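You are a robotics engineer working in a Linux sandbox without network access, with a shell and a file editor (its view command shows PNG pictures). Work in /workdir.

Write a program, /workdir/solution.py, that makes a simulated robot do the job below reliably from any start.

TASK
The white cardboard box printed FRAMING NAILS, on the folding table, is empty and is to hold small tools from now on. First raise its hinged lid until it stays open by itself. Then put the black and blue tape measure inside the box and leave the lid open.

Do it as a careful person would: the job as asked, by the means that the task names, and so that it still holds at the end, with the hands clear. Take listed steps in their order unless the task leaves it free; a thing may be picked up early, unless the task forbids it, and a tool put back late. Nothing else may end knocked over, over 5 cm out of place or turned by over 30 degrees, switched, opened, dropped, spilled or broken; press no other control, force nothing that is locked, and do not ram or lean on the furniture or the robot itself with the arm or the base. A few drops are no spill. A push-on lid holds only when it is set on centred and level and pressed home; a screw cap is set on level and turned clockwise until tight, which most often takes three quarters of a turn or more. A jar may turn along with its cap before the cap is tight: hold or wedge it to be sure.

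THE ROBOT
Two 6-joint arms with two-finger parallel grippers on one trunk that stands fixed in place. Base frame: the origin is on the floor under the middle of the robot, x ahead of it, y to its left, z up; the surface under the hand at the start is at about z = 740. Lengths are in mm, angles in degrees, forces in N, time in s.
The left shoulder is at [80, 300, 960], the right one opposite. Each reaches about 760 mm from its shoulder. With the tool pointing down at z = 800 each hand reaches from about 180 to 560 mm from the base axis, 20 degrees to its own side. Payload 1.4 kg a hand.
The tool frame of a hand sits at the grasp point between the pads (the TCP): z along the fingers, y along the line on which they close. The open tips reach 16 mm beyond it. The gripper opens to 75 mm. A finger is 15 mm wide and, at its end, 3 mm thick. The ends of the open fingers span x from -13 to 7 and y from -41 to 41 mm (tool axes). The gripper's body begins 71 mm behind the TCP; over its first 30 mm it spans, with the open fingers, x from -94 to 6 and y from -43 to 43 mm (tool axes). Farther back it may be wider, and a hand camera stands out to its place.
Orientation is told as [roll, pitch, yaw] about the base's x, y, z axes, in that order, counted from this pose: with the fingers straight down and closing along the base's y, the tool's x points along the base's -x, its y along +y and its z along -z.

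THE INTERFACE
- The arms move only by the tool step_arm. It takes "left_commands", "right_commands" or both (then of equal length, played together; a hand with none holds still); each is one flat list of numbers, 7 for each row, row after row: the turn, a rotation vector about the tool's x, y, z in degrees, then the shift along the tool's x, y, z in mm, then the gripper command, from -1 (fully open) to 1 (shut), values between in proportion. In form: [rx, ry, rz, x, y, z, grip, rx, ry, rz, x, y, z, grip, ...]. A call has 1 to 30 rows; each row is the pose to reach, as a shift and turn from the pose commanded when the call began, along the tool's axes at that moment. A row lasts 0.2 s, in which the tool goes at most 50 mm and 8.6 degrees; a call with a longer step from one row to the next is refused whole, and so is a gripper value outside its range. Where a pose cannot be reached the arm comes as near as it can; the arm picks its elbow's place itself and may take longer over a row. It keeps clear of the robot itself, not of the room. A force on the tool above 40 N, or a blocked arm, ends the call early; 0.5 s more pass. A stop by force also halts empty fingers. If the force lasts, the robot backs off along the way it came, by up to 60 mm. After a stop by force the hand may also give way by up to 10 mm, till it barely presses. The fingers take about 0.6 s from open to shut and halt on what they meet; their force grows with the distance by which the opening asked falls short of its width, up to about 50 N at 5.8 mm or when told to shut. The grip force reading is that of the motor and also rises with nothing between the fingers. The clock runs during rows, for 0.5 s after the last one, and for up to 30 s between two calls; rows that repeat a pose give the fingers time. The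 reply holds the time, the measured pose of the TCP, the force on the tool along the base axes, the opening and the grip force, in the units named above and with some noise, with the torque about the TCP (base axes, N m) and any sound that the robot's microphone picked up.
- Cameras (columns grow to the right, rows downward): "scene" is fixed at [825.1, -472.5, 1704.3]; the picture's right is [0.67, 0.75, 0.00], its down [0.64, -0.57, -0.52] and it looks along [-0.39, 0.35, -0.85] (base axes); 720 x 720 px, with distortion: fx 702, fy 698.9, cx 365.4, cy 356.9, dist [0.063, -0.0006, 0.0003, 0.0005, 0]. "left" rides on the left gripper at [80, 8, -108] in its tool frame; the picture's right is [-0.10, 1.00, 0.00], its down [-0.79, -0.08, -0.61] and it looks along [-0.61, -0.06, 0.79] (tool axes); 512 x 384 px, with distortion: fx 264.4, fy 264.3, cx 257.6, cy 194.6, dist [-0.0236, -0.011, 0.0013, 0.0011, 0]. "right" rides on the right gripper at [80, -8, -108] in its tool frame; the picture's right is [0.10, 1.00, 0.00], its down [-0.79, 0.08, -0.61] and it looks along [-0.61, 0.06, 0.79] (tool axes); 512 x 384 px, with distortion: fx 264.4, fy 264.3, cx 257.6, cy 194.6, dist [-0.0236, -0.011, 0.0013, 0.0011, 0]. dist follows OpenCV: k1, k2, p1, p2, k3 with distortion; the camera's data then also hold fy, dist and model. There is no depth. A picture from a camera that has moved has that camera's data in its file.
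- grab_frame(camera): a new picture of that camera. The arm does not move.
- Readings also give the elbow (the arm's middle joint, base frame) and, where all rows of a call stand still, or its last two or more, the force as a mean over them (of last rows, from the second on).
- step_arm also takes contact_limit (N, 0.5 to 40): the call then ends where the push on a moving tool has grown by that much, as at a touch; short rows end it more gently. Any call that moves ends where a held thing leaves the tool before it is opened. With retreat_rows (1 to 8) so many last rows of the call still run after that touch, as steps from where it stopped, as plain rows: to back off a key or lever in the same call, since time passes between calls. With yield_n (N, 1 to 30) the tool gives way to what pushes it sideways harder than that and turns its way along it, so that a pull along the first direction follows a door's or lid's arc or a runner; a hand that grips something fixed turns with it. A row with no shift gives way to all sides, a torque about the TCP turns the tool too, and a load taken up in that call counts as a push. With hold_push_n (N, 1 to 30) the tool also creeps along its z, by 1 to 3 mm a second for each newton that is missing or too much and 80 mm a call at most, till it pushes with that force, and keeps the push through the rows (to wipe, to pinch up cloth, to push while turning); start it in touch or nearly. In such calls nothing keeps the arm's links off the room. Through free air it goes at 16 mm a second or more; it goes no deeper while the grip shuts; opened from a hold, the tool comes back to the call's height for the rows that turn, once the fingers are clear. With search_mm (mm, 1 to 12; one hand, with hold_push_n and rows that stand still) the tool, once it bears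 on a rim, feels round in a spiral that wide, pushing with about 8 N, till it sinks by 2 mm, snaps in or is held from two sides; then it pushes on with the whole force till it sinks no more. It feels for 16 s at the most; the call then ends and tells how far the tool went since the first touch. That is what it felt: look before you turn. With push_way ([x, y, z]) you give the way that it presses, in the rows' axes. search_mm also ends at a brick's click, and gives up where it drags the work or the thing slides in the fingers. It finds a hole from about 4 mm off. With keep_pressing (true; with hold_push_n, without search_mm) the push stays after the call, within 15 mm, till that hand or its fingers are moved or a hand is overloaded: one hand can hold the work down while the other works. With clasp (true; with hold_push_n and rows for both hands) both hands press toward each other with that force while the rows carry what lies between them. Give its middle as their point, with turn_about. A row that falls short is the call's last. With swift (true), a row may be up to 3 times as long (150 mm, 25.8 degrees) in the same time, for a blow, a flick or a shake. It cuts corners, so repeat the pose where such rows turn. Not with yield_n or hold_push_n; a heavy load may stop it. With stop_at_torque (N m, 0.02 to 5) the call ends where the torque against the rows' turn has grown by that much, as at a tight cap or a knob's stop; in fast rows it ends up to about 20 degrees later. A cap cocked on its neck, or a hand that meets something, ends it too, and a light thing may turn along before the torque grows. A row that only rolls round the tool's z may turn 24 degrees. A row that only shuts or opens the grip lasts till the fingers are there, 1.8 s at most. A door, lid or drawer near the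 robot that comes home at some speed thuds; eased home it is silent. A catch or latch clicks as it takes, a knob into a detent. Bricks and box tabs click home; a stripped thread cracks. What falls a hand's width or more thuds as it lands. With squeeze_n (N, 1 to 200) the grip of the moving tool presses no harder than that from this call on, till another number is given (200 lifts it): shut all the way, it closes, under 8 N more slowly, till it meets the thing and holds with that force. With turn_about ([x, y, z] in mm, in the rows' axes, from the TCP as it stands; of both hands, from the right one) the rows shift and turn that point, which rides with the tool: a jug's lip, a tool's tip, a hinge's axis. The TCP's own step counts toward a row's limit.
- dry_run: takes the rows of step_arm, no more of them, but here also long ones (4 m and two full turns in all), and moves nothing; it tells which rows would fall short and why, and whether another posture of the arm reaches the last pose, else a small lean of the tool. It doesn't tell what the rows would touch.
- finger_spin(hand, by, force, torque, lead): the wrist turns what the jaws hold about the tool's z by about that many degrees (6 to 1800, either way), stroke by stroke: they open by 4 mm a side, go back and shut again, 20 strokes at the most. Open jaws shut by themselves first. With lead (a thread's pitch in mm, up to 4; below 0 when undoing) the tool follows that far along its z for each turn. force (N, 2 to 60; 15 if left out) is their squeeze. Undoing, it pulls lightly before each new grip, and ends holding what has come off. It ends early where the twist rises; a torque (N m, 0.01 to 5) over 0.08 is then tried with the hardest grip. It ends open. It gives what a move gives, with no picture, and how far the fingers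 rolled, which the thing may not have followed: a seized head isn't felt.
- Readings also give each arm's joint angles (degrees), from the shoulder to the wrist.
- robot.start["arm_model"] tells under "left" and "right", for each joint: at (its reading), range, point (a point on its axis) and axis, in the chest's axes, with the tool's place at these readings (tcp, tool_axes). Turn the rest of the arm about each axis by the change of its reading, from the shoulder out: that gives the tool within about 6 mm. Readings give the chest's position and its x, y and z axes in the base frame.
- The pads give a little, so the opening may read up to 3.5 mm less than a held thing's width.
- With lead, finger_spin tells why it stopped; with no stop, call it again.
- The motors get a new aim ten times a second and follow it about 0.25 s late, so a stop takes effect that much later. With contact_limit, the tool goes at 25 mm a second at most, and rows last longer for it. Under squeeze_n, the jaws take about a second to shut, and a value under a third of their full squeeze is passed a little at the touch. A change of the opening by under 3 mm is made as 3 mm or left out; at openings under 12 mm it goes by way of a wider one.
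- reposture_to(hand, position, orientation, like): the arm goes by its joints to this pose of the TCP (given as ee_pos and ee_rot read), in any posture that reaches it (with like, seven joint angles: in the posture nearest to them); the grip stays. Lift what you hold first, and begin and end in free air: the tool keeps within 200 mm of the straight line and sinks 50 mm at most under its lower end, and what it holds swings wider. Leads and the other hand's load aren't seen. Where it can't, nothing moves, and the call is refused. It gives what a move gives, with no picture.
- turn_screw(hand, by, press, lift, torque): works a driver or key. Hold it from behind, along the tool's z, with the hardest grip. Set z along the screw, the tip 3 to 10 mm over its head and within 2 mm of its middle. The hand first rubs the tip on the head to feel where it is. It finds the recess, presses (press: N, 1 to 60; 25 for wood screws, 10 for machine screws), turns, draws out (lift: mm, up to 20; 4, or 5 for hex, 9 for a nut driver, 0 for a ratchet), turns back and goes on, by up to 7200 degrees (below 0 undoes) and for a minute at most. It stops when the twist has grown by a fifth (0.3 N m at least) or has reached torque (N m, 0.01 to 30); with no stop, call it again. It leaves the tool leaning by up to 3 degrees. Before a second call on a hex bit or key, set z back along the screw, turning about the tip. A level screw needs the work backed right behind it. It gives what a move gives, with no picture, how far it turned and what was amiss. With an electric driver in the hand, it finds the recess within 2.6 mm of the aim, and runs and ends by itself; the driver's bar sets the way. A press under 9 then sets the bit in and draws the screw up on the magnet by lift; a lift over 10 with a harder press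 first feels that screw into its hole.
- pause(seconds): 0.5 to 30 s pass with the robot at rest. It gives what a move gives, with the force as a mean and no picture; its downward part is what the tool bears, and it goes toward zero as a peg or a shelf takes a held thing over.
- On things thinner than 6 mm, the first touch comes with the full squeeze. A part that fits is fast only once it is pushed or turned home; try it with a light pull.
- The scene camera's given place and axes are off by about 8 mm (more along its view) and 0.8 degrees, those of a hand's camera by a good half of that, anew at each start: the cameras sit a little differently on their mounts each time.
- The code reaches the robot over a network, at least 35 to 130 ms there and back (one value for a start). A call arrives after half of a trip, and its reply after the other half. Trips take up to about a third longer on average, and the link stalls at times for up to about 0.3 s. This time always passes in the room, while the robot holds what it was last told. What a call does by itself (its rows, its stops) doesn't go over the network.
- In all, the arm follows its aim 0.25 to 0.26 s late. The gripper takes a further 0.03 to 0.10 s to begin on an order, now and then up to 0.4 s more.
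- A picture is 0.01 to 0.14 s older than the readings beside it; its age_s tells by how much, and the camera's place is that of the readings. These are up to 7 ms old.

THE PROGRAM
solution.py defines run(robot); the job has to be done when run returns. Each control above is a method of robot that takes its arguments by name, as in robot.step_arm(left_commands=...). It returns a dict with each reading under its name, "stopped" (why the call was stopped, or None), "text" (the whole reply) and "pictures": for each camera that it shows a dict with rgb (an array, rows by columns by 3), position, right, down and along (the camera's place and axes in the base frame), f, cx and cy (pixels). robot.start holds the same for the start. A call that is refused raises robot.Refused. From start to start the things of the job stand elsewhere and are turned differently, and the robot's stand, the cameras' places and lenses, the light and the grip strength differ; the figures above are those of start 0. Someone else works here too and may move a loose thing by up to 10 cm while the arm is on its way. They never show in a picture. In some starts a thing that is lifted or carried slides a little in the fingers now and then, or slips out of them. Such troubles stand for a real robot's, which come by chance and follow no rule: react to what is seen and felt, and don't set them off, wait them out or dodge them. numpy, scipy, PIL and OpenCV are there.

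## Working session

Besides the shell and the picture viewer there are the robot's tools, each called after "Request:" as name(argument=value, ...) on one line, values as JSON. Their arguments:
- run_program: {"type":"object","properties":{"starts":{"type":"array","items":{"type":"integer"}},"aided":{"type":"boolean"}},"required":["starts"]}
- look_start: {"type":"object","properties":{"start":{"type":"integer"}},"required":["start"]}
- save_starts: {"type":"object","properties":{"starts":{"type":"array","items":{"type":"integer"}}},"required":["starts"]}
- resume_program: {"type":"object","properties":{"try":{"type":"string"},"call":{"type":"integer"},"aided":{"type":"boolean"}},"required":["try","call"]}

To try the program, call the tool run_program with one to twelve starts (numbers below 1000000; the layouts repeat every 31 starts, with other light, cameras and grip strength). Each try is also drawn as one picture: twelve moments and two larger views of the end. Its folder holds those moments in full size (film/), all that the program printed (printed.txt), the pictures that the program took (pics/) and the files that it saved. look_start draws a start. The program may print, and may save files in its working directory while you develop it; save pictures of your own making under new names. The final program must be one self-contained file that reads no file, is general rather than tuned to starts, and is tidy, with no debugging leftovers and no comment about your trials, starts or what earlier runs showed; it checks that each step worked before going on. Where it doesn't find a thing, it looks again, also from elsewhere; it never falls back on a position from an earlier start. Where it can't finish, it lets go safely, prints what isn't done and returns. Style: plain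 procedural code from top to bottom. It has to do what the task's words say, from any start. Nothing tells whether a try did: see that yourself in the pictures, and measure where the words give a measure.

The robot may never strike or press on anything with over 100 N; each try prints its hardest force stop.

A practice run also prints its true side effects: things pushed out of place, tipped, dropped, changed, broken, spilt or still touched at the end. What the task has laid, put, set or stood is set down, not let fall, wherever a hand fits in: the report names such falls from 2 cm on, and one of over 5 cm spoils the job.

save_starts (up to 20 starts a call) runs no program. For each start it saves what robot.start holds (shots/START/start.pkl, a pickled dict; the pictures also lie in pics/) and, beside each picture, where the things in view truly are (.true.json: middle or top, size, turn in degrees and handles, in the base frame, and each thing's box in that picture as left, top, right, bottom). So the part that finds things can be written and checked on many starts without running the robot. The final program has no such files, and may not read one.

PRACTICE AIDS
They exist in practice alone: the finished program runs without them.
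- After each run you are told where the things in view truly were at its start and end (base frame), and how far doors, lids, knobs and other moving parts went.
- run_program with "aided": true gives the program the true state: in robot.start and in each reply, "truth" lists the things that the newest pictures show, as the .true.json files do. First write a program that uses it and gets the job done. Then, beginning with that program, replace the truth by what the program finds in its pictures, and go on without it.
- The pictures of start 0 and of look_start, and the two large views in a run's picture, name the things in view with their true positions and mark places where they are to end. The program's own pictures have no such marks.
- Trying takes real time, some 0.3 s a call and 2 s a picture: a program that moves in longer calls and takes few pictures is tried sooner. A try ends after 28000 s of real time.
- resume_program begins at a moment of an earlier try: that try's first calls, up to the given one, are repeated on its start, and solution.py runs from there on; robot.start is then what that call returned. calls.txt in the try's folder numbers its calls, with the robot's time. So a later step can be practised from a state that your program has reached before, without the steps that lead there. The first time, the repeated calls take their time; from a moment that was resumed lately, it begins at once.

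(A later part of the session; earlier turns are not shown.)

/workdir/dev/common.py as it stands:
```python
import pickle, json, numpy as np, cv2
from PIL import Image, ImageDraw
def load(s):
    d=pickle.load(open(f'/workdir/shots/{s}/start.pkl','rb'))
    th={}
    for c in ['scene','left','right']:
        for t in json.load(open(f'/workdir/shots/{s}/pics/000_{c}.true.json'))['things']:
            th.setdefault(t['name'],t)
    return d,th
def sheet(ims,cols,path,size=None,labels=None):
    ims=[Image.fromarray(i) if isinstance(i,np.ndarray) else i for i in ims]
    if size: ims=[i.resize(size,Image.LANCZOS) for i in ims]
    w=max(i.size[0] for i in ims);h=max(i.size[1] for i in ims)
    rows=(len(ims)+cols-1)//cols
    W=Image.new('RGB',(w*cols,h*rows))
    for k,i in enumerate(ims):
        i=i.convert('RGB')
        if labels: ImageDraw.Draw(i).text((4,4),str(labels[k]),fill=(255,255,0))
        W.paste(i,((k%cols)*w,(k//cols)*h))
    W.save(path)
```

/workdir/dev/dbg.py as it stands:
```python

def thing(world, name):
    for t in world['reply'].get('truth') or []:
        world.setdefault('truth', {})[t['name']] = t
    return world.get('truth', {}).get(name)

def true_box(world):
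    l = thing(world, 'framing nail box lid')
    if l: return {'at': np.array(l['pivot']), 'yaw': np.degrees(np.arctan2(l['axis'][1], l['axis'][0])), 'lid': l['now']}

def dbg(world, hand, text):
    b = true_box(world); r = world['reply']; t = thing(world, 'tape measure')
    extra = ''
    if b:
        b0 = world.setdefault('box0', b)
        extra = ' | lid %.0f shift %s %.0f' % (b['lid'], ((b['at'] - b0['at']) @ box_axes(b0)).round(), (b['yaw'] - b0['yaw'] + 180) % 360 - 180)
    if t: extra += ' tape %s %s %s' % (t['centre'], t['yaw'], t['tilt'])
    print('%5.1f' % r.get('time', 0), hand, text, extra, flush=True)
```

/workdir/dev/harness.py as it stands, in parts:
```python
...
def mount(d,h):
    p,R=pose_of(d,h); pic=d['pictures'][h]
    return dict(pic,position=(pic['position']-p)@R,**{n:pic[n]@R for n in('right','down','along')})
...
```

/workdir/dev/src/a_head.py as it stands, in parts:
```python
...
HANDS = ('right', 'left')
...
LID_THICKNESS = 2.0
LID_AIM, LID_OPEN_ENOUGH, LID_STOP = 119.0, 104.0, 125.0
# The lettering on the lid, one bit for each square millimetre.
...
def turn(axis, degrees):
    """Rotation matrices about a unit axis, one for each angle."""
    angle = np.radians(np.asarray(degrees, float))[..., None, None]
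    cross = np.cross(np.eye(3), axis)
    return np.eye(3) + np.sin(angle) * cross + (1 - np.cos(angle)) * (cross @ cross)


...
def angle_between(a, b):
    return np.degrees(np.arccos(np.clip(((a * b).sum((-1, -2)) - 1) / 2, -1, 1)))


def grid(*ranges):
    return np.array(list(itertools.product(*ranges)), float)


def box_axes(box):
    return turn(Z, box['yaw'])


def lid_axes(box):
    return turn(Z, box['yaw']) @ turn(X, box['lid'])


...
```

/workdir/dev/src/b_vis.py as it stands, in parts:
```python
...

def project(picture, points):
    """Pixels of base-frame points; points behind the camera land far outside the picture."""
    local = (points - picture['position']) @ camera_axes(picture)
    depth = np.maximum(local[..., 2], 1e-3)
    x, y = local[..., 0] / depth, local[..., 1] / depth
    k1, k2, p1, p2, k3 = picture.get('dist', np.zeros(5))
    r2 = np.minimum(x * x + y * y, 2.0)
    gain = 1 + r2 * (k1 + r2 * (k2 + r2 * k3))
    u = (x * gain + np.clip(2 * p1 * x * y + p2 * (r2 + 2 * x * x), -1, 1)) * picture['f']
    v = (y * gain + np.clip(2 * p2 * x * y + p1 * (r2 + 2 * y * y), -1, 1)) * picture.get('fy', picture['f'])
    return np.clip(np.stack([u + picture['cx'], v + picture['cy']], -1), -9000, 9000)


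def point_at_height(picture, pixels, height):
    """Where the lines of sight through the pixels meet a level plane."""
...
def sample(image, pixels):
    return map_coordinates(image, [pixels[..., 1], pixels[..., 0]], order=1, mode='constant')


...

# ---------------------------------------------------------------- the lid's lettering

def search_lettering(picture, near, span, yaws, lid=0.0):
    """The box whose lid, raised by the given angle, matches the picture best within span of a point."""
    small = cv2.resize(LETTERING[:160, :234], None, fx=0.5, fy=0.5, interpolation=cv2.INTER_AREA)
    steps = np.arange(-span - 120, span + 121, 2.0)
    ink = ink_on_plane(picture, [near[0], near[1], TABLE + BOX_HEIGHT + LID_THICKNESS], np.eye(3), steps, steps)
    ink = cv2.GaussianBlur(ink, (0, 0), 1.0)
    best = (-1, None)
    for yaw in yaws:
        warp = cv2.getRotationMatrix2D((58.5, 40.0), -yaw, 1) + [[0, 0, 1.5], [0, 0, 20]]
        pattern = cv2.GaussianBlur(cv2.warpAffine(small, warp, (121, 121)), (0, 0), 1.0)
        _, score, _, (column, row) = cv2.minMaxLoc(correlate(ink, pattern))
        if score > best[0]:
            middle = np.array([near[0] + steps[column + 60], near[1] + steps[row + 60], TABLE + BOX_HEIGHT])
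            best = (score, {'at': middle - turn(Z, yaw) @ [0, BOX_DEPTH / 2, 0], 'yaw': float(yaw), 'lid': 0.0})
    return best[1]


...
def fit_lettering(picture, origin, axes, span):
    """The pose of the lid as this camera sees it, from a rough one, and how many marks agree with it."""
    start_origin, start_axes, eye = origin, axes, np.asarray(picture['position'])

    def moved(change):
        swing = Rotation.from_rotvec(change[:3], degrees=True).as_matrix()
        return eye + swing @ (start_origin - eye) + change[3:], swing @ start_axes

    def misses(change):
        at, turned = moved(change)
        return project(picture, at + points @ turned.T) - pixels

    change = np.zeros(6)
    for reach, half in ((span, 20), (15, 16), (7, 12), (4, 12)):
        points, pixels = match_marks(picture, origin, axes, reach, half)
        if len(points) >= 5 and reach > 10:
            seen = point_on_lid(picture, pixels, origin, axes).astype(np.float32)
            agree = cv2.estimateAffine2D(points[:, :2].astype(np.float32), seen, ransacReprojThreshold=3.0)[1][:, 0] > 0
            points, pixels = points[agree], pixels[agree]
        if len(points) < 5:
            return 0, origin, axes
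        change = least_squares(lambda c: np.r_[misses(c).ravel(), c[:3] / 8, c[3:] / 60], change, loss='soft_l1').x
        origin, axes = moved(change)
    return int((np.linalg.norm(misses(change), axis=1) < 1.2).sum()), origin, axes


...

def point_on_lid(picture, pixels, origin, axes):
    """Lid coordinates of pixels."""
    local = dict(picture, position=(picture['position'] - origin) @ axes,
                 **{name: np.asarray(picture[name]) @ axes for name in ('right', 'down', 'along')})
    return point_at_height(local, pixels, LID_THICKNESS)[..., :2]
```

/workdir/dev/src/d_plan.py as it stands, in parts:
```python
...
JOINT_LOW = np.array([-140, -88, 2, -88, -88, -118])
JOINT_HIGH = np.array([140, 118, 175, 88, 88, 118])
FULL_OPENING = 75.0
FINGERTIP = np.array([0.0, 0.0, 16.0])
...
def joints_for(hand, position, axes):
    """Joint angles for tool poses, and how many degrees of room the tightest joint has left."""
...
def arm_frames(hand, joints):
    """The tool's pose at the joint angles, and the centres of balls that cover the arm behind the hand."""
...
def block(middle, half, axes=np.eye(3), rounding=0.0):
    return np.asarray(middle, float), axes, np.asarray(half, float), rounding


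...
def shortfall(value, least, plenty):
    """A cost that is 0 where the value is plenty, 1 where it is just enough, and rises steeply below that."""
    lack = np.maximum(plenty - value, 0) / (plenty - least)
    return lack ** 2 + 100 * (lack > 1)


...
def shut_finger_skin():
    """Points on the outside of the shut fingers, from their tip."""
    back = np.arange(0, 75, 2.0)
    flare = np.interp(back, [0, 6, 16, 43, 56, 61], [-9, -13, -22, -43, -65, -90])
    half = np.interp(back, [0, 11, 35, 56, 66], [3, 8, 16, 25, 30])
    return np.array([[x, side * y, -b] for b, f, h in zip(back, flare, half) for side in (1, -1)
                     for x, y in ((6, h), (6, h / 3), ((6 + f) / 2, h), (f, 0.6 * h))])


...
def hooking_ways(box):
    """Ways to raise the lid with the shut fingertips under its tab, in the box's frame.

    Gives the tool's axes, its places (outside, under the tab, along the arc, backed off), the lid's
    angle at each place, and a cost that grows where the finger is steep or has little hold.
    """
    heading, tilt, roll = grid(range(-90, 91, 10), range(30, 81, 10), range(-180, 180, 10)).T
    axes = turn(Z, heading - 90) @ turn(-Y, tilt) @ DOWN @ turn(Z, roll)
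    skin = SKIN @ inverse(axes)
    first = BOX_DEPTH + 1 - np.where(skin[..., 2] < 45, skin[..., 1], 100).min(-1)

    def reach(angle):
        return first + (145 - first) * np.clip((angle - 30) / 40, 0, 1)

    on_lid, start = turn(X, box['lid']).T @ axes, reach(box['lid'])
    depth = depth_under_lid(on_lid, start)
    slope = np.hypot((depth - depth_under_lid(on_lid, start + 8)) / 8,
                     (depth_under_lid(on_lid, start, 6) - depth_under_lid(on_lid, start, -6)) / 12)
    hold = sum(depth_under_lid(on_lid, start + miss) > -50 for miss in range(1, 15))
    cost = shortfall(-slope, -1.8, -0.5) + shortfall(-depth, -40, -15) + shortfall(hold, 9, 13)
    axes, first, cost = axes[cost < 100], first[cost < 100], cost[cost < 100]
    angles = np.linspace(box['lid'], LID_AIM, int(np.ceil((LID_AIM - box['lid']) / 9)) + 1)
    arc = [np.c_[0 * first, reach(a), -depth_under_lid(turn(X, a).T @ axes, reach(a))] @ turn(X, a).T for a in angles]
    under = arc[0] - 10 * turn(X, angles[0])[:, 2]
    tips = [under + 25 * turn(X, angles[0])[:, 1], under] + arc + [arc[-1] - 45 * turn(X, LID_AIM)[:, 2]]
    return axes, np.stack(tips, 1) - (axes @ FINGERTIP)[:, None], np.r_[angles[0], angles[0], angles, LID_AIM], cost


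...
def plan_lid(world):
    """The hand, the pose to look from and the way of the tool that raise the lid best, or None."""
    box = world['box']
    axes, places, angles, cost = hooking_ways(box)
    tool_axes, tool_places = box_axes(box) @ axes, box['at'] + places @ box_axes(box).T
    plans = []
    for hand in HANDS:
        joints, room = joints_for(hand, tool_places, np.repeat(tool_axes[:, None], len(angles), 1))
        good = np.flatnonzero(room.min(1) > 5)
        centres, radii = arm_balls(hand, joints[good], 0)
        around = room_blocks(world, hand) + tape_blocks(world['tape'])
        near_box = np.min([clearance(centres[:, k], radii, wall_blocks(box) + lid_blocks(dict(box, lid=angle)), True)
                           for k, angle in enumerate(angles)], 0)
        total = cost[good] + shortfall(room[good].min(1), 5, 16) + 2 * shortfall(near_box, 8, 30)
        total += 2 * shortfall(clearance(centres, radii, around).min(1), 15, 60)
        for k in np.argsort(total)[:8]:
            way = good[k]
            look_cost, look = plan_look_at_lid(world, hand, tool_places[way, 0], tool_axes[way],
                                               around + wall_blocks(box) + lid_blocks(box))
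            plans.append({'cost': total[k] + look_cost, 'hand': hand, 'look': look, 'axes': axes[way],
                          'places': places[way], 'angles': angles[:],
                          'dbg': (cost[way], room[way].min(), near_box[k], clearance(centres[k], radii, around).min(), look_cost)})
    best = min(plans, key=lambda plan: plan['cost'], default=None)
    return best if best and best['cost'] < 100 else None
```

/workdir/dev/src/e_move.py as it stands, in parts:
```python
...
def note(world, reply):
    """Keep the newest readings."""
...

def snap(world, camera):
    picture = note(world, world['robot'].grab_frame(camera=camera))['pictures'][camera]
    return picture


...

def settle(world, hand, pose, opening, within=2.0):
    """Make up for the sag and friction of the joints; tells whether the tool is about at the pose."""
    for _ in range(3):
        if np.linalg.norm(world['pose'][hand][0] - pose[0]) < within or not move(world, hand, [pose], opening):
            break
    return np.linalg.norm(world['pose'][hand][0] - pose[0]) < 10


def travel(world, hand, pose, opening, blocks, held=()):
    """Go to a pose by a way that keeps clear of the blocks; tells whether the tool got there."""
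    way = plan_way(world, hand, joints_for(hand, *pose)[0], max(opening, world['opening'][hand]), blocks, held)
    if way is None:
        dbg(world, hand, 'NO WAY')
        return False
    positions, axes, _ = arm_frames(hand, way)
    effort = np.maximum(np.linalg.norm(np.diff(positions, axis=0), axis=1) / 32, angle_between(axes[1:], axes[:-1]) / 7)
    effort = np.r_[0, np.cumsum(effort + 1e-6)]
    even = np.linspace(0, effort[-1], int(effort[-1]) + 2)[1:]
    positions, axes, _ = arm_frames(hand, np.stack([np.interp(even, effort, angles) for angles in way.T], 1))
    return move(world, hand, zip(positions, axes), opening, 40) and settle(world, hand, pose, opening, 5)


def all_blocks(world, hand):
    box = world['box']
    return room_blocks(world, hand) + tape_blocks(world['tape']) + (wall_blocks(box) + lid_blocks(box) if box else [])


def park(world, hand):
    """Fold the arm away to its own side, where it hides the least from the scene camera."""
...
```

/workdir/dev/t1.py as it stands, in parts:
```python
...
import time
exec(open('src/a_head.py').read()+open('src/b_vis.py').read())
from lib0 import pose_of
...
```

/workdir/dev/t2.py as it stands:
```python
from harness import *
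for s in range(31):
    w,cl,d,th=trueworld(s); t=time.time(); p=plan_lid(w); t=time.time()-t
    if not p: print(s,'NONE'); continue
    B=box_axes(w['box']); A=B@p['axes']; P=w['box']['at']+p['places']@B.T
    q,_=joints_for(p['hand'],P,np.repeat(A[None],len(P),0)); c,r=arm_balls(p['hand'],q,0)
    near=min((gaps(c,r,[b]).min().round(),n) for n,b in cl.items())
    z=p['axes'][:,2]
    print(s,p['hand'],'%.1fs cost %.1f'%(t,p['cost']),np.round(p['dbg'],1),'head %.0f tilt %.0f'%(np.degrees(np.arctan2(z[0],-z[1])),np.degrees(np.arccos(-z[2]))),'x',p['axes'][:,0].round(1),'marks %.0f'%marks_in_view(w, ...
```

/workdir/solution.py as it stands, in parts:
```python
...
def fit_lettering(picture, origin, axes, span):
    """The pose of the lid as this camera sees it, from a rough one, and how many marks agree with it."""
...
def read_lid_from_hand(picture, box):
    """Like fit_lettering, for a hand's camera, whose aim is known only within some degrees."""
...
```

View /workdir/dev/z.png

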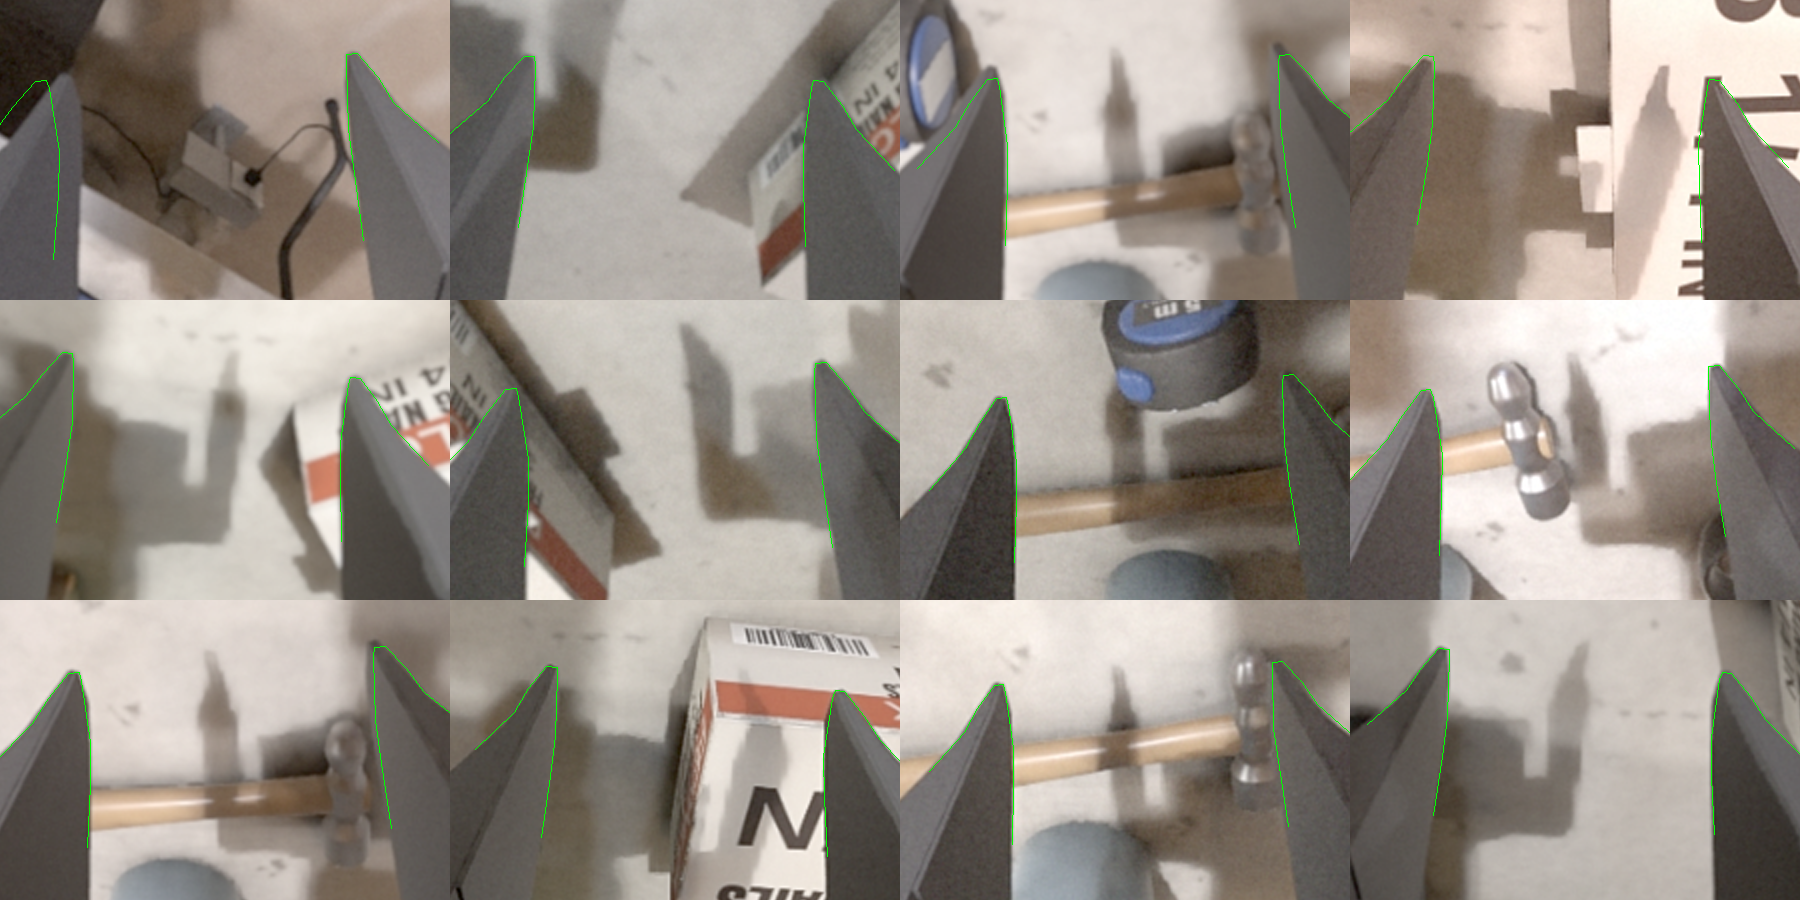

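```bash
cd /workdir/dev; python - <<'E'
import re
p='src/b_vis.py'; s=open(p).read()
s=s.replace('''def point_on_lid(picture, pixels, origin, axes):
    """Lid coordinates of pixels."""
    local = dict(picture, position=(picture['position'] - origin) @ axes,
                 **{name: np.asarray(picture[name]) @ axes for name in ('right', 'down', 'along')})
    return point_at_height(local, pixels, LID_THICKNESS)[..., :2]
''','')
s=s.replace("seen = point_on_lid(picture, pixels, origin, axes).astype(np.float32)","seen = point_at_height(seen_from(picture, origin, axes), pixels, LID_THICKNESS)[:, :2].astype(np.float32)")
s=s.replace('''def project(picture, points):''','''def seen_from(picture, origin, axes):
    """The picture with its camera's pose told in another frame."""
    return dict(picture, position=(picture['position'] - origin) @ axes,
                **{name: np.asarray(picture[name]) @ axes for name in ('right', 'down', 'along')})


def project(picture, points):''')
s=s.replace('''
# ---------------------------------------------------------------- the lid's lettering
''','''
# ---------------------------------------------------------------- the hands' cameras

# The outline of an open finger as its hand's camera sees it, in the tool frame.
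FINGER_OUTLINE = np.array([[-27, 38, -14], [-17.7, 38, 0], [-11.5, 38, 9], [-4, 38, 14.5], [6, 38, 16], [6, 40.6, 16],
                           [6, 42.9, 5], [6, 44.3, -5], [6, 48.8, -19]])
MOUNT_ERRORS = grid(*[np.arange(-14, 15)] * 3)


def finger_match(picture):
    """For each possible error of the camera's place on the hand, how well the open fingers' outline fits."""
    light = cv2.GaussianBlur(np.log(picture['rgb'][..., 0].astype(np.float32) + 8), (0, 0), 1.2)
    total = 0
    for side in (1, -1):
        corners = project(picture, FINGER_OUTLINE * [1, side, 1] + MOUNT_ERRORS[:, None])
        edges = np.diff(corners, axis=1)
        outward = 1.5 * side * edges[..., ::-1] * [1, -1] / np.linalg.norm(edges, axis=-1, keepdims=True)
        for share in (0.25, 0.75):
            spots = corners[:, :-1] + share * edges
            contrast = sample(light, spots + outward) - sample(light, spots - outward)
            total += np.minimum(np.maximum(contrast, -0.5 * contrast), 0.5).mean(1) / 4
    return total


# ---------------------------------------------------------------- the lid's lettering
''')
s=s.replace("def search_lettering(picture, near, span, yaws, lid=0.0):\n    \"\"\"The box whose lid, raised by the given angle, matches","def search_lettering(picture, near, span, yaws):\n    \"\"\"The shut box whose lid matches")
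open(p,'w').write(s.rstrip()+'\n')
E
cat > z.py <<'E'
from harness import *
np.set_printoptions(precision=1,suppress=True,linewidth=160)
cams=[mount(load(s)[0],h) for s in range(31) for h in HANDS]
prior=-(MOUNT_ERRORS**2).sum(1)/5000
t=time.time(); S=[finger_match(c)+prior for c in cams]; print((time.time()-t)/62)
offs=np.array([MOUNT_ERRORS[s.argmax()] for s in S]); sc=np.array([s.max() for s in S]); print(offs.mean(0),offs.std(0),np.abs(offs).max(0),sc.min(),sc.mean())
for s in (6,23,2):
    d=load(s)[0]
    for h in HANDS:
        m=mount(d,h); out=[offs[2*s+HANDS.index(h)]]
        for hh,_,op,pic in pickle.load(open(f'/workdir/runs/008_start{s}/fric.pkl','rb'))['pics']:
            if hh==h and op>74: out.append(MOUNT_ERRORS[(finger_match(dict(m,rgb=pic['rgb']))+prior).argmax()])
        print(s,h,*out)
ims=[]
for k in np.argsort(sc)[:8]:
    c=cams[k]; im=cv2.resize(((c['rgb']/255.)**0.6*255).astype(np.uint8),None,fx=2,fy=2,interpolation=cv2.INTER_CUBIC)
    for sg in (1,-1): cv2.polylines(im,[(2*project(c,FINGER_OUTLINE*[1,sg,1]+offs[k])+.5).round().astype(np.int32)],False,(0,255,0))
    ims.append(im[260:560,290:740])
sheet(ims,4,'z.png',size=(338,225))
E
python z.py
```

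```text
0.09442096371804515
[-0.4  0.2 -0.5] [3.7 3.2 3.7] [9. 8. 9.] 0.24970222196578978 0.3922981304799357
6 right [9. 1. 7.] [9. 1. 6.] [-1.  3.  5.] [10.  3. -3.]
6 left [-2.  5.  4.] [-2.  5.  4.] [-2.  3. 10.] [-2.  5.  2.]
23 right [-3.  5.  5.] [-3.  5.  6.] [4. 1. 3.] [-2.  5.  0.]
23 left [-5.  4. -2.] [-5.  4. -2.] [-5.  4. -3.] [-5.  4. -2.]
2 right [1. 1. 3.] [1. 1. 2.] [1. 1. 3.] [ 3.  2. -6.]
2 left [ 0. -4.  0.] [ 0. -4.  0.] [ 0. -4.  1.] [ 0. -4.  0.]
```

View /workdir/dev/z.png

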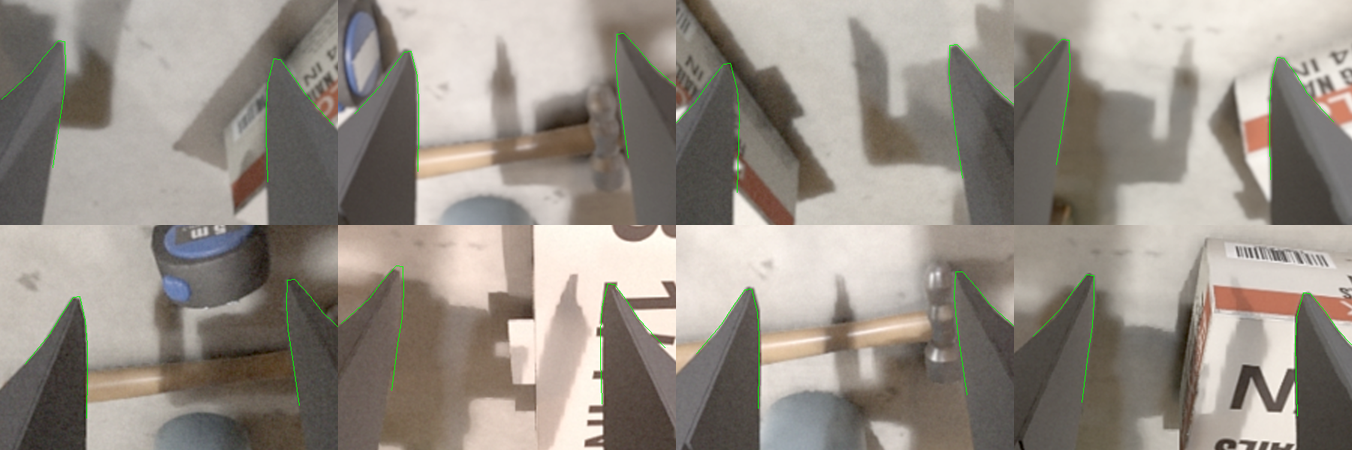

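```bash
cd /workdir/dev; python - <<'E'
p='src/e_move.py'; s=open(p).read()
a=s.index('def snap('); b=s.index('def settle(')
s=s[:a]+'''def corrected(world, camera, picture):
    """The picture with its camera's place put right, as far as that is known by now."""
    if camera == 'scene':
        return dict(picture, position=picture['position'] + world['scene_error'])
    if world['opening'][camera] > FULL_OPENING - 1:
        world['finger_match'][camera] += finger_match(dict(world['mount'][camera], rgb=picture['rgb']))
    error = MOUNT_ERRORS[world['finger_match'][camera].argmax()]
    return dict(picture, position=picture['position'] - world['pose'][camera][1] @ error)


def snap(world, camera):
    return corrected(world, camera, note(world, world['robot'].grab_frame(camera=camera))['pictures'][camera])


def move(world, hand, poses, opening, step=25.0, rest=0, **limits):
    """Take the tool through the poses, leading each joint by its friction; tells whether it went without a stop."""
    way = [world['pose'][hand]]
    for position, axes in poses:
        last_position, last_axes = way[-1]
        twist = Rotation.from_matrix(last_axes.T @ axes).as_rotvec(degrees=True)
        count = int(max(np.linalg.norm(position - last_position) / step, np.linalg.norm(twist) / 6)) + 1
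        way += [(last_position + share * (position - last_position),
                 last_axes @ Rotation.from_rotvec(share * twist, degrees=True).as_matrix())
                for share in np.arange(1, count + 1) / count]
    joints = joints_for(hand, *map(np.array, zip(*way + way[-1:] * rest)))[0]
    lead = [world['lead'][hand]]
    for change in np.diff(joints, axis=0):
        lead.append(np.clip(lead[-1] + 3 * change, -JOINT_FRICTION, JOINT_FRICTION))
    positions, axes, _ = arm_frames(hand, np.clip(joints + lead, JOINT_LOW, JOINT_HIGH))
    for first in range(0, len(joints) - 1, 30):
        part = slice(first + 1, first + 31)
        turns = Rotation.from_matrix(axes[first].T @ axes[part]).as_rotvec(degrees=True)
        rows = np.c_[turns, (positions[part] - positions[first]) @ axes[first],
                     np.full(len(turns), 1 - 2 * opening / FULL_OPENING)]
        reply = note(world, world['robot'].step_arm(**{hand + '_commands': rows.ravel().tolist()}, **limits))
        world['lead'][hand] = np.zeros(6) if reply['stopped'] else lead[part][-1]
        if reply['stopped']:
            dbg(world, hand, 'STOP ' + str(reply['stopped']))
            return False
    return True


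'''+s[b:]
s=s.replace("np.linalg.norm(np.diff(positions, axis=0), axis=1) / 32, angle_between(axes[1:], axes[:-1]) / 7)","np.linalg.norm(np.diff(positions, axis=0), axis=1) / 27, angle_between(axes[1:], axes[:-1]) / 5.5)")
s=s.replace("zip(positions, axes), opening, 40)","zip(positions, axes), opening, 30)")
open(p,'w').write(s)
p='src/d_plan.py'; s=open(p).read()
s=s.replace("FULL_OPENING = 75.0","JOINT_FRICTION = np.array([0.15, 0.45, 0.3, 0.35, 0.27, 0.25])\nFULL_OPENING = 75.0")
s=s.replace("""    half = np.interp(back, [0, 11, 35, 56, 66], [3, 8, 16, 25, 30])""","""    half = np.interp(back, [0, 11, 21, 35, 56, 66], [3, 5.5, 7.5, 13, 25, 30])""")
s=s.replace("""        return first + (145 - first) * np.clip((angle - 30) / 40, 0, 1)""","""        inward = np.interp(angle, [72, 100], [0, 1]) if box['lid'] < 20 else 1
        return (first - np.interp(angle, [8, 65], [-1, 4])) * (1 - inward) + 145 * inward""")
s=s.replace("""    under = arc[0] - 10 * turn(X, angles[0])[:, 2]
    tips = [under + 25 * turn(X, angles[0])[:, 1], under]""","""    lid = turn(X, box['lid'])
    under = arc[0] - np.interp(box['lid'], [20, 35], [12, 35]) * lid[:, 2] - lid[:, 1]
    tips = [under + (35 if box['lid'] < 20 else 60) * lid[:, 1], under]""")
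open(p,'w').write(s)
p='src/a_head.py'; s=open(p).read()
s=s.replace("119.0, 104.0","120.0, 104.0")
open(p,'w').write(s)
E
cat > e7.py <<'E'
def scene_box(pic):
    b = search_lettering(pic, [480, 0], 450, np.arange(0, 360, 5))
    n, o, A = fit_lettering(pic, b['at'], lid_axes(b), 15)
    mid = point_at_height(pic, project(pic, o + A @ [0, 80.5, 2]), 827) - 2 * Z; yaw = np.degrees(np.arctan2(A[1, 0], A[0, 0]))
    return {'at': mid - turn(Z, yaw) @ [0, 80.5, 0], 'yaw': yaw, 'lid': 0.0}

def run(robot):
    world = {'robot': robot, 'pose': {}, 'opening': {}, 'tall': [], 'box': None, 'tape': None, 'scene_error': np.zeros(3),
             'lead': {h: np.zeros(6) for h in HANDS}, 'finger_match': {h: -(MOUNT_ERRORS ** 2).sum(1) / 5000 for h in HANDS}}
    start = note(world, robot.start)
    world['eye'] = np.asarray(start['pictures']['scene']['position'])
    world['mount'] = {h: seen_from(start['pictures'][h], *world['pose'][h]) for h in HANDS}
    for h in HANDS: corrected(world, h, start['pictures'][h])
    world['box'] = scene_box(start['pictures']['scene'])
    t = thing(world, 'tape measure'); world['tape'] = {'at': np.array(t['centre']), 'axes': turn(Z, t['yaw'])}
    for hand in HANDS:
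        ok = park(world, hand)
        if not ok: dbg(world, hand, 'park failed')
    pics = {}
    for c in ('left', 'right', 'scene'):
        pics[c] = snap(world, c); thing(world, '')
    pickle.dump({'pictures': pics, 'truth': world['truth'], 'pose': world['pose']}, open('parked.pkl', 'wb'))
    world['box'] = box = scene_box(pics['scene'])
    for n in ('blue water beaker', 'black tool case'):
        t = thing(world, n)
        if t: world['tall'].append(block(np.array(t['centre']) + [0, 0, 15], np.array(t['size']) / 2 + [0, 0, 15], turn(Z, t['yaw'])))
    plan = plan_lid(world); hand = plan['hand']
    z = plan['axes'][:, 2]
    dbg(world, hand, 'plan %.1f head %.0f tilt %.0f %s' % (plan['cost'], np.degrees(np.arctan2(z[0], -z[1])), np.degrees(np.arccos(-z[2])), np.round(plan['dbg'], 1)))
    if not travel(world, hand, plan['look'], 0, all_blocks(world, hand)): dbg(world, hand, 'travel failed')
    B = box_axes(box)
    def measure(tag):
        n, o, A = read_lid_from_hand(snap(world, hand), box)
        if n < 5:
            dbg(world, hand, tag + ' no fit'); return
        p, R = world['pose'][hand]
        origin = p - B @ A.T @ (p - o); E = B @ A.T
        tb = true_box(world)
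        dbg(world, hand, '%s n=%d dp=%s dr=%s' % (tag, n, ((tb['at'] - origin) @ B).round(1), Rotation.from_matrix(E).as_rotvec(degrees=True).round(1)))
        return origin, E
    origin, E = measure('look')
    axes = E.T @ B @ plan['axes']
    way = [(origin + B @ p, axes) for p in plan['places']]
    err = lambda pose: ((world['pose'][hand][0] - pose[0]) @ B).round(1)
    above = (way[0][0] + 50 * Z, axes)
    move(world, hand, [above], 0); e = err(above); measure('above %s' % e)
    move(world, hand, way[:1], 0); e = err(way[0]); settle(world, hand, way[0], 0, 3); dbg(world, hand, 'outside %s %s' % (e, err(way[0])))
    move(world, hand, way[1:2], 0, 10); e = err(way[1]); settle(world, hand, way[1], 0, 2.5); snap(world, 'scene'); dbg(world, hand, 'under %s %s' % (e, err(way[1])))
    mids = []
    for k in range(2, len(way) - 1, 3):
        part = way[k:min(k + 3, len(way) - 1)]
        move(world, hand, part, 0, 14); dbg(world, hand, 'arc %.0f err %s' % (plan['angles'][k + len(part) - 1], err(part[-1])))
        pic = snap(world, 'scene'); mids.append((pic, true_box(world)))
    move(world, hand, way[-1:], 0)
    box['lid'] = LID_AIM
    dbg(world, hand, 'park %s' % park(world, hand))
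    pic = snap(world, 'scene')
    pickle.dump({'picture': pic, 'truth': world['reply']['truth'], 'box': box, 'mids': mids, 'true': true_box(world), 'pose': world['pose']}, open('open.pkl', 'wb'))
E
python - <<'E'
s=open('/workdir/dev/dbg.py').read()
s=s.replace("    if t: extra += ' tape %s %s %s' % (t['centre'], t['yaw'], t['tilt'])\n","    if t and (t['centre'], t['yaw'], t['tilt']) != world.get('tape_was'):\n        extra += ' tape %s %s %s' % (t['centre'], t['yaw'], t['tilt']); world['tape_was'] = (t['centre'], t['yaw'], t['tilt'])\n")
s=s.replace("    print('%5.1f' % r.get('time', 0), hand, text, extra, flush=True)","    world['time'] = r.get('time', world.get('time', 0))\n    open('log.txt', 'a').write('%5.1f %s %s%s\\n' % (world['time'], hand[0], text, extra))")
open('/workdir/dev/dbg.py','w').write(s)
E
(echo "import pickle"; cat src/[a-e]_*.py dbg.py e7.py) > ../solution.py; python -c "import ast;ast.parse(open('/workdir/solution.py').read())"; python t2.py | tail -32
```

```text
0 right 0.6s cost 3.4 [ 1.  22.3 17.  38.2  1.2] head -70 tilt 50 x [ 0.7 -0.6 -0.5] marks 46 [-55.  52. 106.] 15 22.0 black tool case
1 right 0.5s cost 2.2 [ 0.3 10.5 30.2 30.2  0.7] head 0 tilt 60 x [-1. -0. -0.] marks 45 [ 41.  20. 100.] 0 71.0 short lag screw tub
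2 right 0.6s cost 1.6 [ 0.5 15.7 33.5 41.6  0.7] head -20 tilt 50 x [-0.9  0.4 -0.1] marks 42 [ 10.  12. 106.] 0 210.0 contractor bag box
3 right 0.6s cost 1.7 [ 0.7 22.8 44.8 45.5  0.8] head -20 tilt 50 x [ 1.  -0.2 -0.1] marks 46 [-17.  49. 106.] 0 -30.0 black tool case
4 right 0.6s cost 1.8 [ 0.3 22.8 32.6 32.6  0.7] head -20 tilt 60 x [-0.9  0.4 -0.2] marks 45 [ 33.  36. 100.] 0 99.0 short lag screw tub
5 right 0.6s cost 1.6 [ 0.6 33.2 41.6 41.6  0.7] head 0 tilt 50 x [ 1.  0. -0.] marks 42 [  4.   9. 106.] 0 115.0 black tool case
6 NONE
7 right 0.7s cost 2.1 [ 0.5 18.9 32.1 32.1  0.8] head 40 tilt 60 x [-0.8 -0.6 -0.2] marks 39 [  6. -80.  80.] 0 33.0 hammer
8 right 0.5s cost 3.2 [ 1.3 21.5 21.9 38.2  1.2] head 60 tilt 50 x [-0.7 -0.5 -0.5] marks 44 [ -1. -80.  80.] 15 62.0 hammer
9 right 0.5s cost 3.3 [ 1.  21.5 17.  38.2  1.2] head 70 tilt 50 x [-0.7 -0.6 -0.5] marks 44 [-38. -71.  80.] 15 87.0 black tool case
10 right 0.5s cost 3.2 [ 1.3 19.5 21.9 38.2  1.2] head -60 tilt 50 x [ 0.7 -0.5 -0.5] marks 46 [-71.  14. 101.] 15 29.0 spirit level
11 left 0.5s cost 4.8 [ 0.7 11.5 19.3 19.3  1.8] head 60 tilt 70 x [-0.6 -0.8 -0.3] marks 31 [-63. -28. 124.] 15 24.0 hammer
12 right 0.6s cost 2.3 [ 0.5 20.1 32.1 32.1  1. ] head -40 tilt 60 x [ 0.8 -0.6 -0.2] marks 38 [-26.  76. 110.] 0 -38.0 black tool case
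13 right 0.6s cost 1.6 [ 0.6 31.3 41.6 41.6  0.7] head -10 tilt 50 x [ 1.  -0.2 -0. ] marks 41 [-12.  19. 101.] 0 79.0 black tool case
14 right 0.8s cost 1.6 [ 0.6 23.6 41.6 41.6  0.8] head -10 tilt 50 x [ 1.  -0.2 -0. ] marks 41 [ -0.  11. 106.] 0 15.0 black tool case
15 right 0.7s cost 2.3 [ 0.5 28.  34.  34.   1.2] head 30 tilt 60 x [-0.9 -0.2 -0.4] marks 39 [ 25. -76. 140.] 0 161.0 black tool case
16 left 0.8s cost 1.6 [ 0.6 24.5 41.6 41.6  0.7] head 0 tilt 50 x [-1. -0. -0.] marks 38 [ 10. -39.  80.] 0 86.0 hammer
17 right 0.7s cost 1.7 [ 0.7 15.7 44.8 45.5  0.8] head -20 tilt 50 x [ 1.  -0.2 -0.1] marks 45 [-22.  47. 106.] 0 -3.0 black tool case
18 left 0.6s cost 3.2 [ 1.3 15.2 21.9 38.2  1.2] head 60 tilt 50 x [-0.7 -0.5 -0.5] marks 48 [-66.  29. 101.] 15 79.0 hammer
19 right 0.7s cost 1.6 [ 0.6 39.5 41.6 41.6  0.7] head 0 tilt 50 x [ 1.  0. -0.] marks 42 [  4.   9. 106.] 0 81.0 black tool case
20 right 0.7s cost 1.7 [ 0.7 19.7 44.8 45.5  0.8] head -20 tilt 50 x [ 1.  -0.2 -0.1] marks 45 [-10.  51. 106.] 0 -26.0 black tool case
21 left 0.8s cost 2.1 [ 0.4 14.2 33.4 33.4  1. ] head 30 tilt 60 x [-0.9 -0.4 -0.2] marks 40 [-33. -73. 110.] 0 169.0 black tool case
22 left 0.7s cost 1.7 [ 0.7 30.3 44.8 45.5  0.8] head 20 tilt 50 x [-1.  -0.2 -0.1] marks 45 [-18. -49. 106.] 0 69.0 short lag screw tub
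23 left 0.6s cost 4.7 [ 0.5  7.  14.6 28.   1.6] head 70 tilt 60 x [-0.5 -0.7 -0.4] marks 36 [-86.  -5. 120.] 15 56.0 hammer
24 right 0.7s cost 3.2 [ 1.3 21.3 21.9 38.2  1.2] head 60 tilt 50 x [-0.7 -0.5 -0.5] marks 43 [ 53. -60.  80.] 15 75.0 hammer
25 right 0.6s cost 1.6 [ 0.6 19.4 41.6 41.6  0.7] head 0 tilt 50 x [ 1.  0. -0.] marks 41 [  5.  18. 101.] 0 -11.0 black tool case
26 left 0.6s cost 3.7 [ 1.  10.2 17.  38.2  1.2] head 70 tilt 50 x [-0.7 -0.6 -0.5] marks 47 [-81.  15. 101.] 15 66.0 hammer
27 right 0.6s cost 1.5 [ 0.6 15.1 41.6 41.6  0.6] head 10 tilt 50 x [-1.  -0.2 -0. ] marks 41 [ 17. -47.  76.] 0 44.0 hammer
28 right 0.7s cost 3.2 [ 1.3 41.6 21.9 38.2  1.2] head 60 tilt 50 x [-0.7 -0.5 -0.5] marks 44 [ 14. -79.  80.] 15 108.0 hammer
29 left 0.7s cost 4.0 [ 0.5 13.7 14.6 24.6  1.2] head -70 tilt 60 x [ 0.5 -0.7 -0.4] marks 39 [80. -4. 80.] 15 166.0 hammer
30 right 0.7s cost 1.5 [ 0.6 27.7 41.6 41.6  0.6] head 0 tilt 50 x [-1. -0. -0.] marks 42 [40. -2. 80.] 0 120.0 short lag screw tub
```

```bash
cd /workdir/dev; python - <<'E'
p='src/d_plan.py'; s=open(p).read()
s=s.replace("range(30, 81, 10), range(-180, 180, 10)","range(30, 81, 5), range(-180, 180, 10)")
s=s.replace("""    tips = [under + (35 if box['lid'] < 20 else 60) * lid[:, 1], under]""","""    back = -axes[:, :, 2] * [1, 1, 0] / np.linalg.norm(axes[:, :2, 2], axis=1, keepdims=True)
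    tips = [under + (back * [45, 15, 0] + [0, 20 if box['lid'] < 20 else 45, 0]) @ lid.T, under]""")
s=s.replace("good = np.flatnonzero(room.min(1) > 5)","good = np.flatnonzero(room.min(1) > 2)")
s=s.replace("shortfall(room[good].min(1), 5, 16) + 2 * shortfall(near_box, 8, 30)","2 * shortfall(room[good].min(1), 2, 16) + 4 * shortfall(near_box, 4, 30)")
open(p,'w').write(s)
E
python t2.py | cut -c1-62; (echo "import pickle"; cat src/[a-e]_*.py dbg.py e7.py) > ../solution.py
```

```text
0 right 1.1s cost 3.1 [ 0.7 10.3 19.  45.   1. ] head -60 tilt
1 right 1.0s cost 2.2 [ 0.3 15.1 28.1 28.1  0.8] head 10 tilt 
2 right 1.1s cost 1.6 [ 0.4 16.3 36.3 38.2  0.8] head -20 tilt
3 right 0.9s cost 1.6 [ 0.4 23.1 44.  44.   0.9] head -20 tilt
4 right 1.0s cost 1.6 [ 0.4 14.1 36.3 38.2  0.8] head -20 tilt
5 right 1.0s cost 1.6 [ 0.6 33.2 41.6 41.6  0.7] head 0 tilt 5
6 right 1.0s cost 3.8 [ 0.3 10.8 17.1 29.2  1.2] head -70 tilt
7 right 1.2s cost 2.1 [ 0.5 27.3 32.1 32.1  0.8] head 40 tilt 
8 right 1.1s cost 2.6 [ 0.7 20.1 19.  45.   0.9] head 60 tilt 
9 right 1.0s cost 3.1 [ 0.7 11.6 19.  36.7  0.9] head 60 tilt 
10 right 1.0s cost 2.7 [ 0.7 19.9 19.  45.   1. ] head -60 til
11 left 1.0s cost 4.6 [ 0.7 11.5 19.3 19.3  1.4] head 60 tilt 
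12 right 1.0s cost 2.2 [ 0.5 23.7 32.1 32.1  0.9] head -40 til
13 right 1.1s cost 1.6 [ 0.4 33.6 44.  44.   0.9] head -20 til
14 right 1.1s cost 1.6 [ 0.4 39.4 44.  44.   0.9] head -20 til
15 right 1.1s cost 2.5 [ 0.4 29.4 44.  23.4  0.8] head 20 tilt
16 left 1.2s cost 1.6 [ 0.6 39.1 41.6 41.6  0.7] head 10 tilt 
17 right 1.0s cost 1.6 [ 0.4 15.2 44.  44.   0.9] head -20 til
18 left 1.1s cost 2.7 [ 0.7 18.  19.  45.   1. ] head 60 tilt 
19 right 1.2s cost 1.6 [ 0.4 22.9 36.3 38.2  0.8] head 20 tilt
20 right 1.1s cost 1.6 [ 0.4 24.6 44.  44.   0.9] head -20 til
21 left 1.1s cost 2.0 [ 0.4 14.2 33.4 33.4  0.9] head 30 tilt 
22 left 1.2s cost 1.6 [ 0.4 33.  44.  44.   0.9] head 20 tilt 
23 left 0.9s cost 4.5 [ 0.3 17.9 15.2 20.5  1.4] head 70 tilt 
24 right 1.0s cost 2.6 [ 0.7 16.5 41.2 28.5  0.9] head 30 tilt
25 right 1.1s cost 1.6 [ 0.6 19.4 41.6 41.6  0.7] head 0 tilt 
26 left 1.1s cost 3.5 [ 0.3 20.5 17.1 29.2  1.2] head 70 tilt 
27 right 1.1s cost 1.5 [ 0.6 15.1 41.6 41.6  0.6] head 10 tilt
28 right 1.4s cost 2.6 [ 0.7 45.7 19.  45.   0.9] head 60 tilt
29 right 1.4s cost 3.4 [ 1.2 35.  25.3 21.1  0.5] head -20 til
30 right 1.3s cost 1.5 [ 0.6 27.7 41.6 41.6  0.6] head 0 tilt 
```

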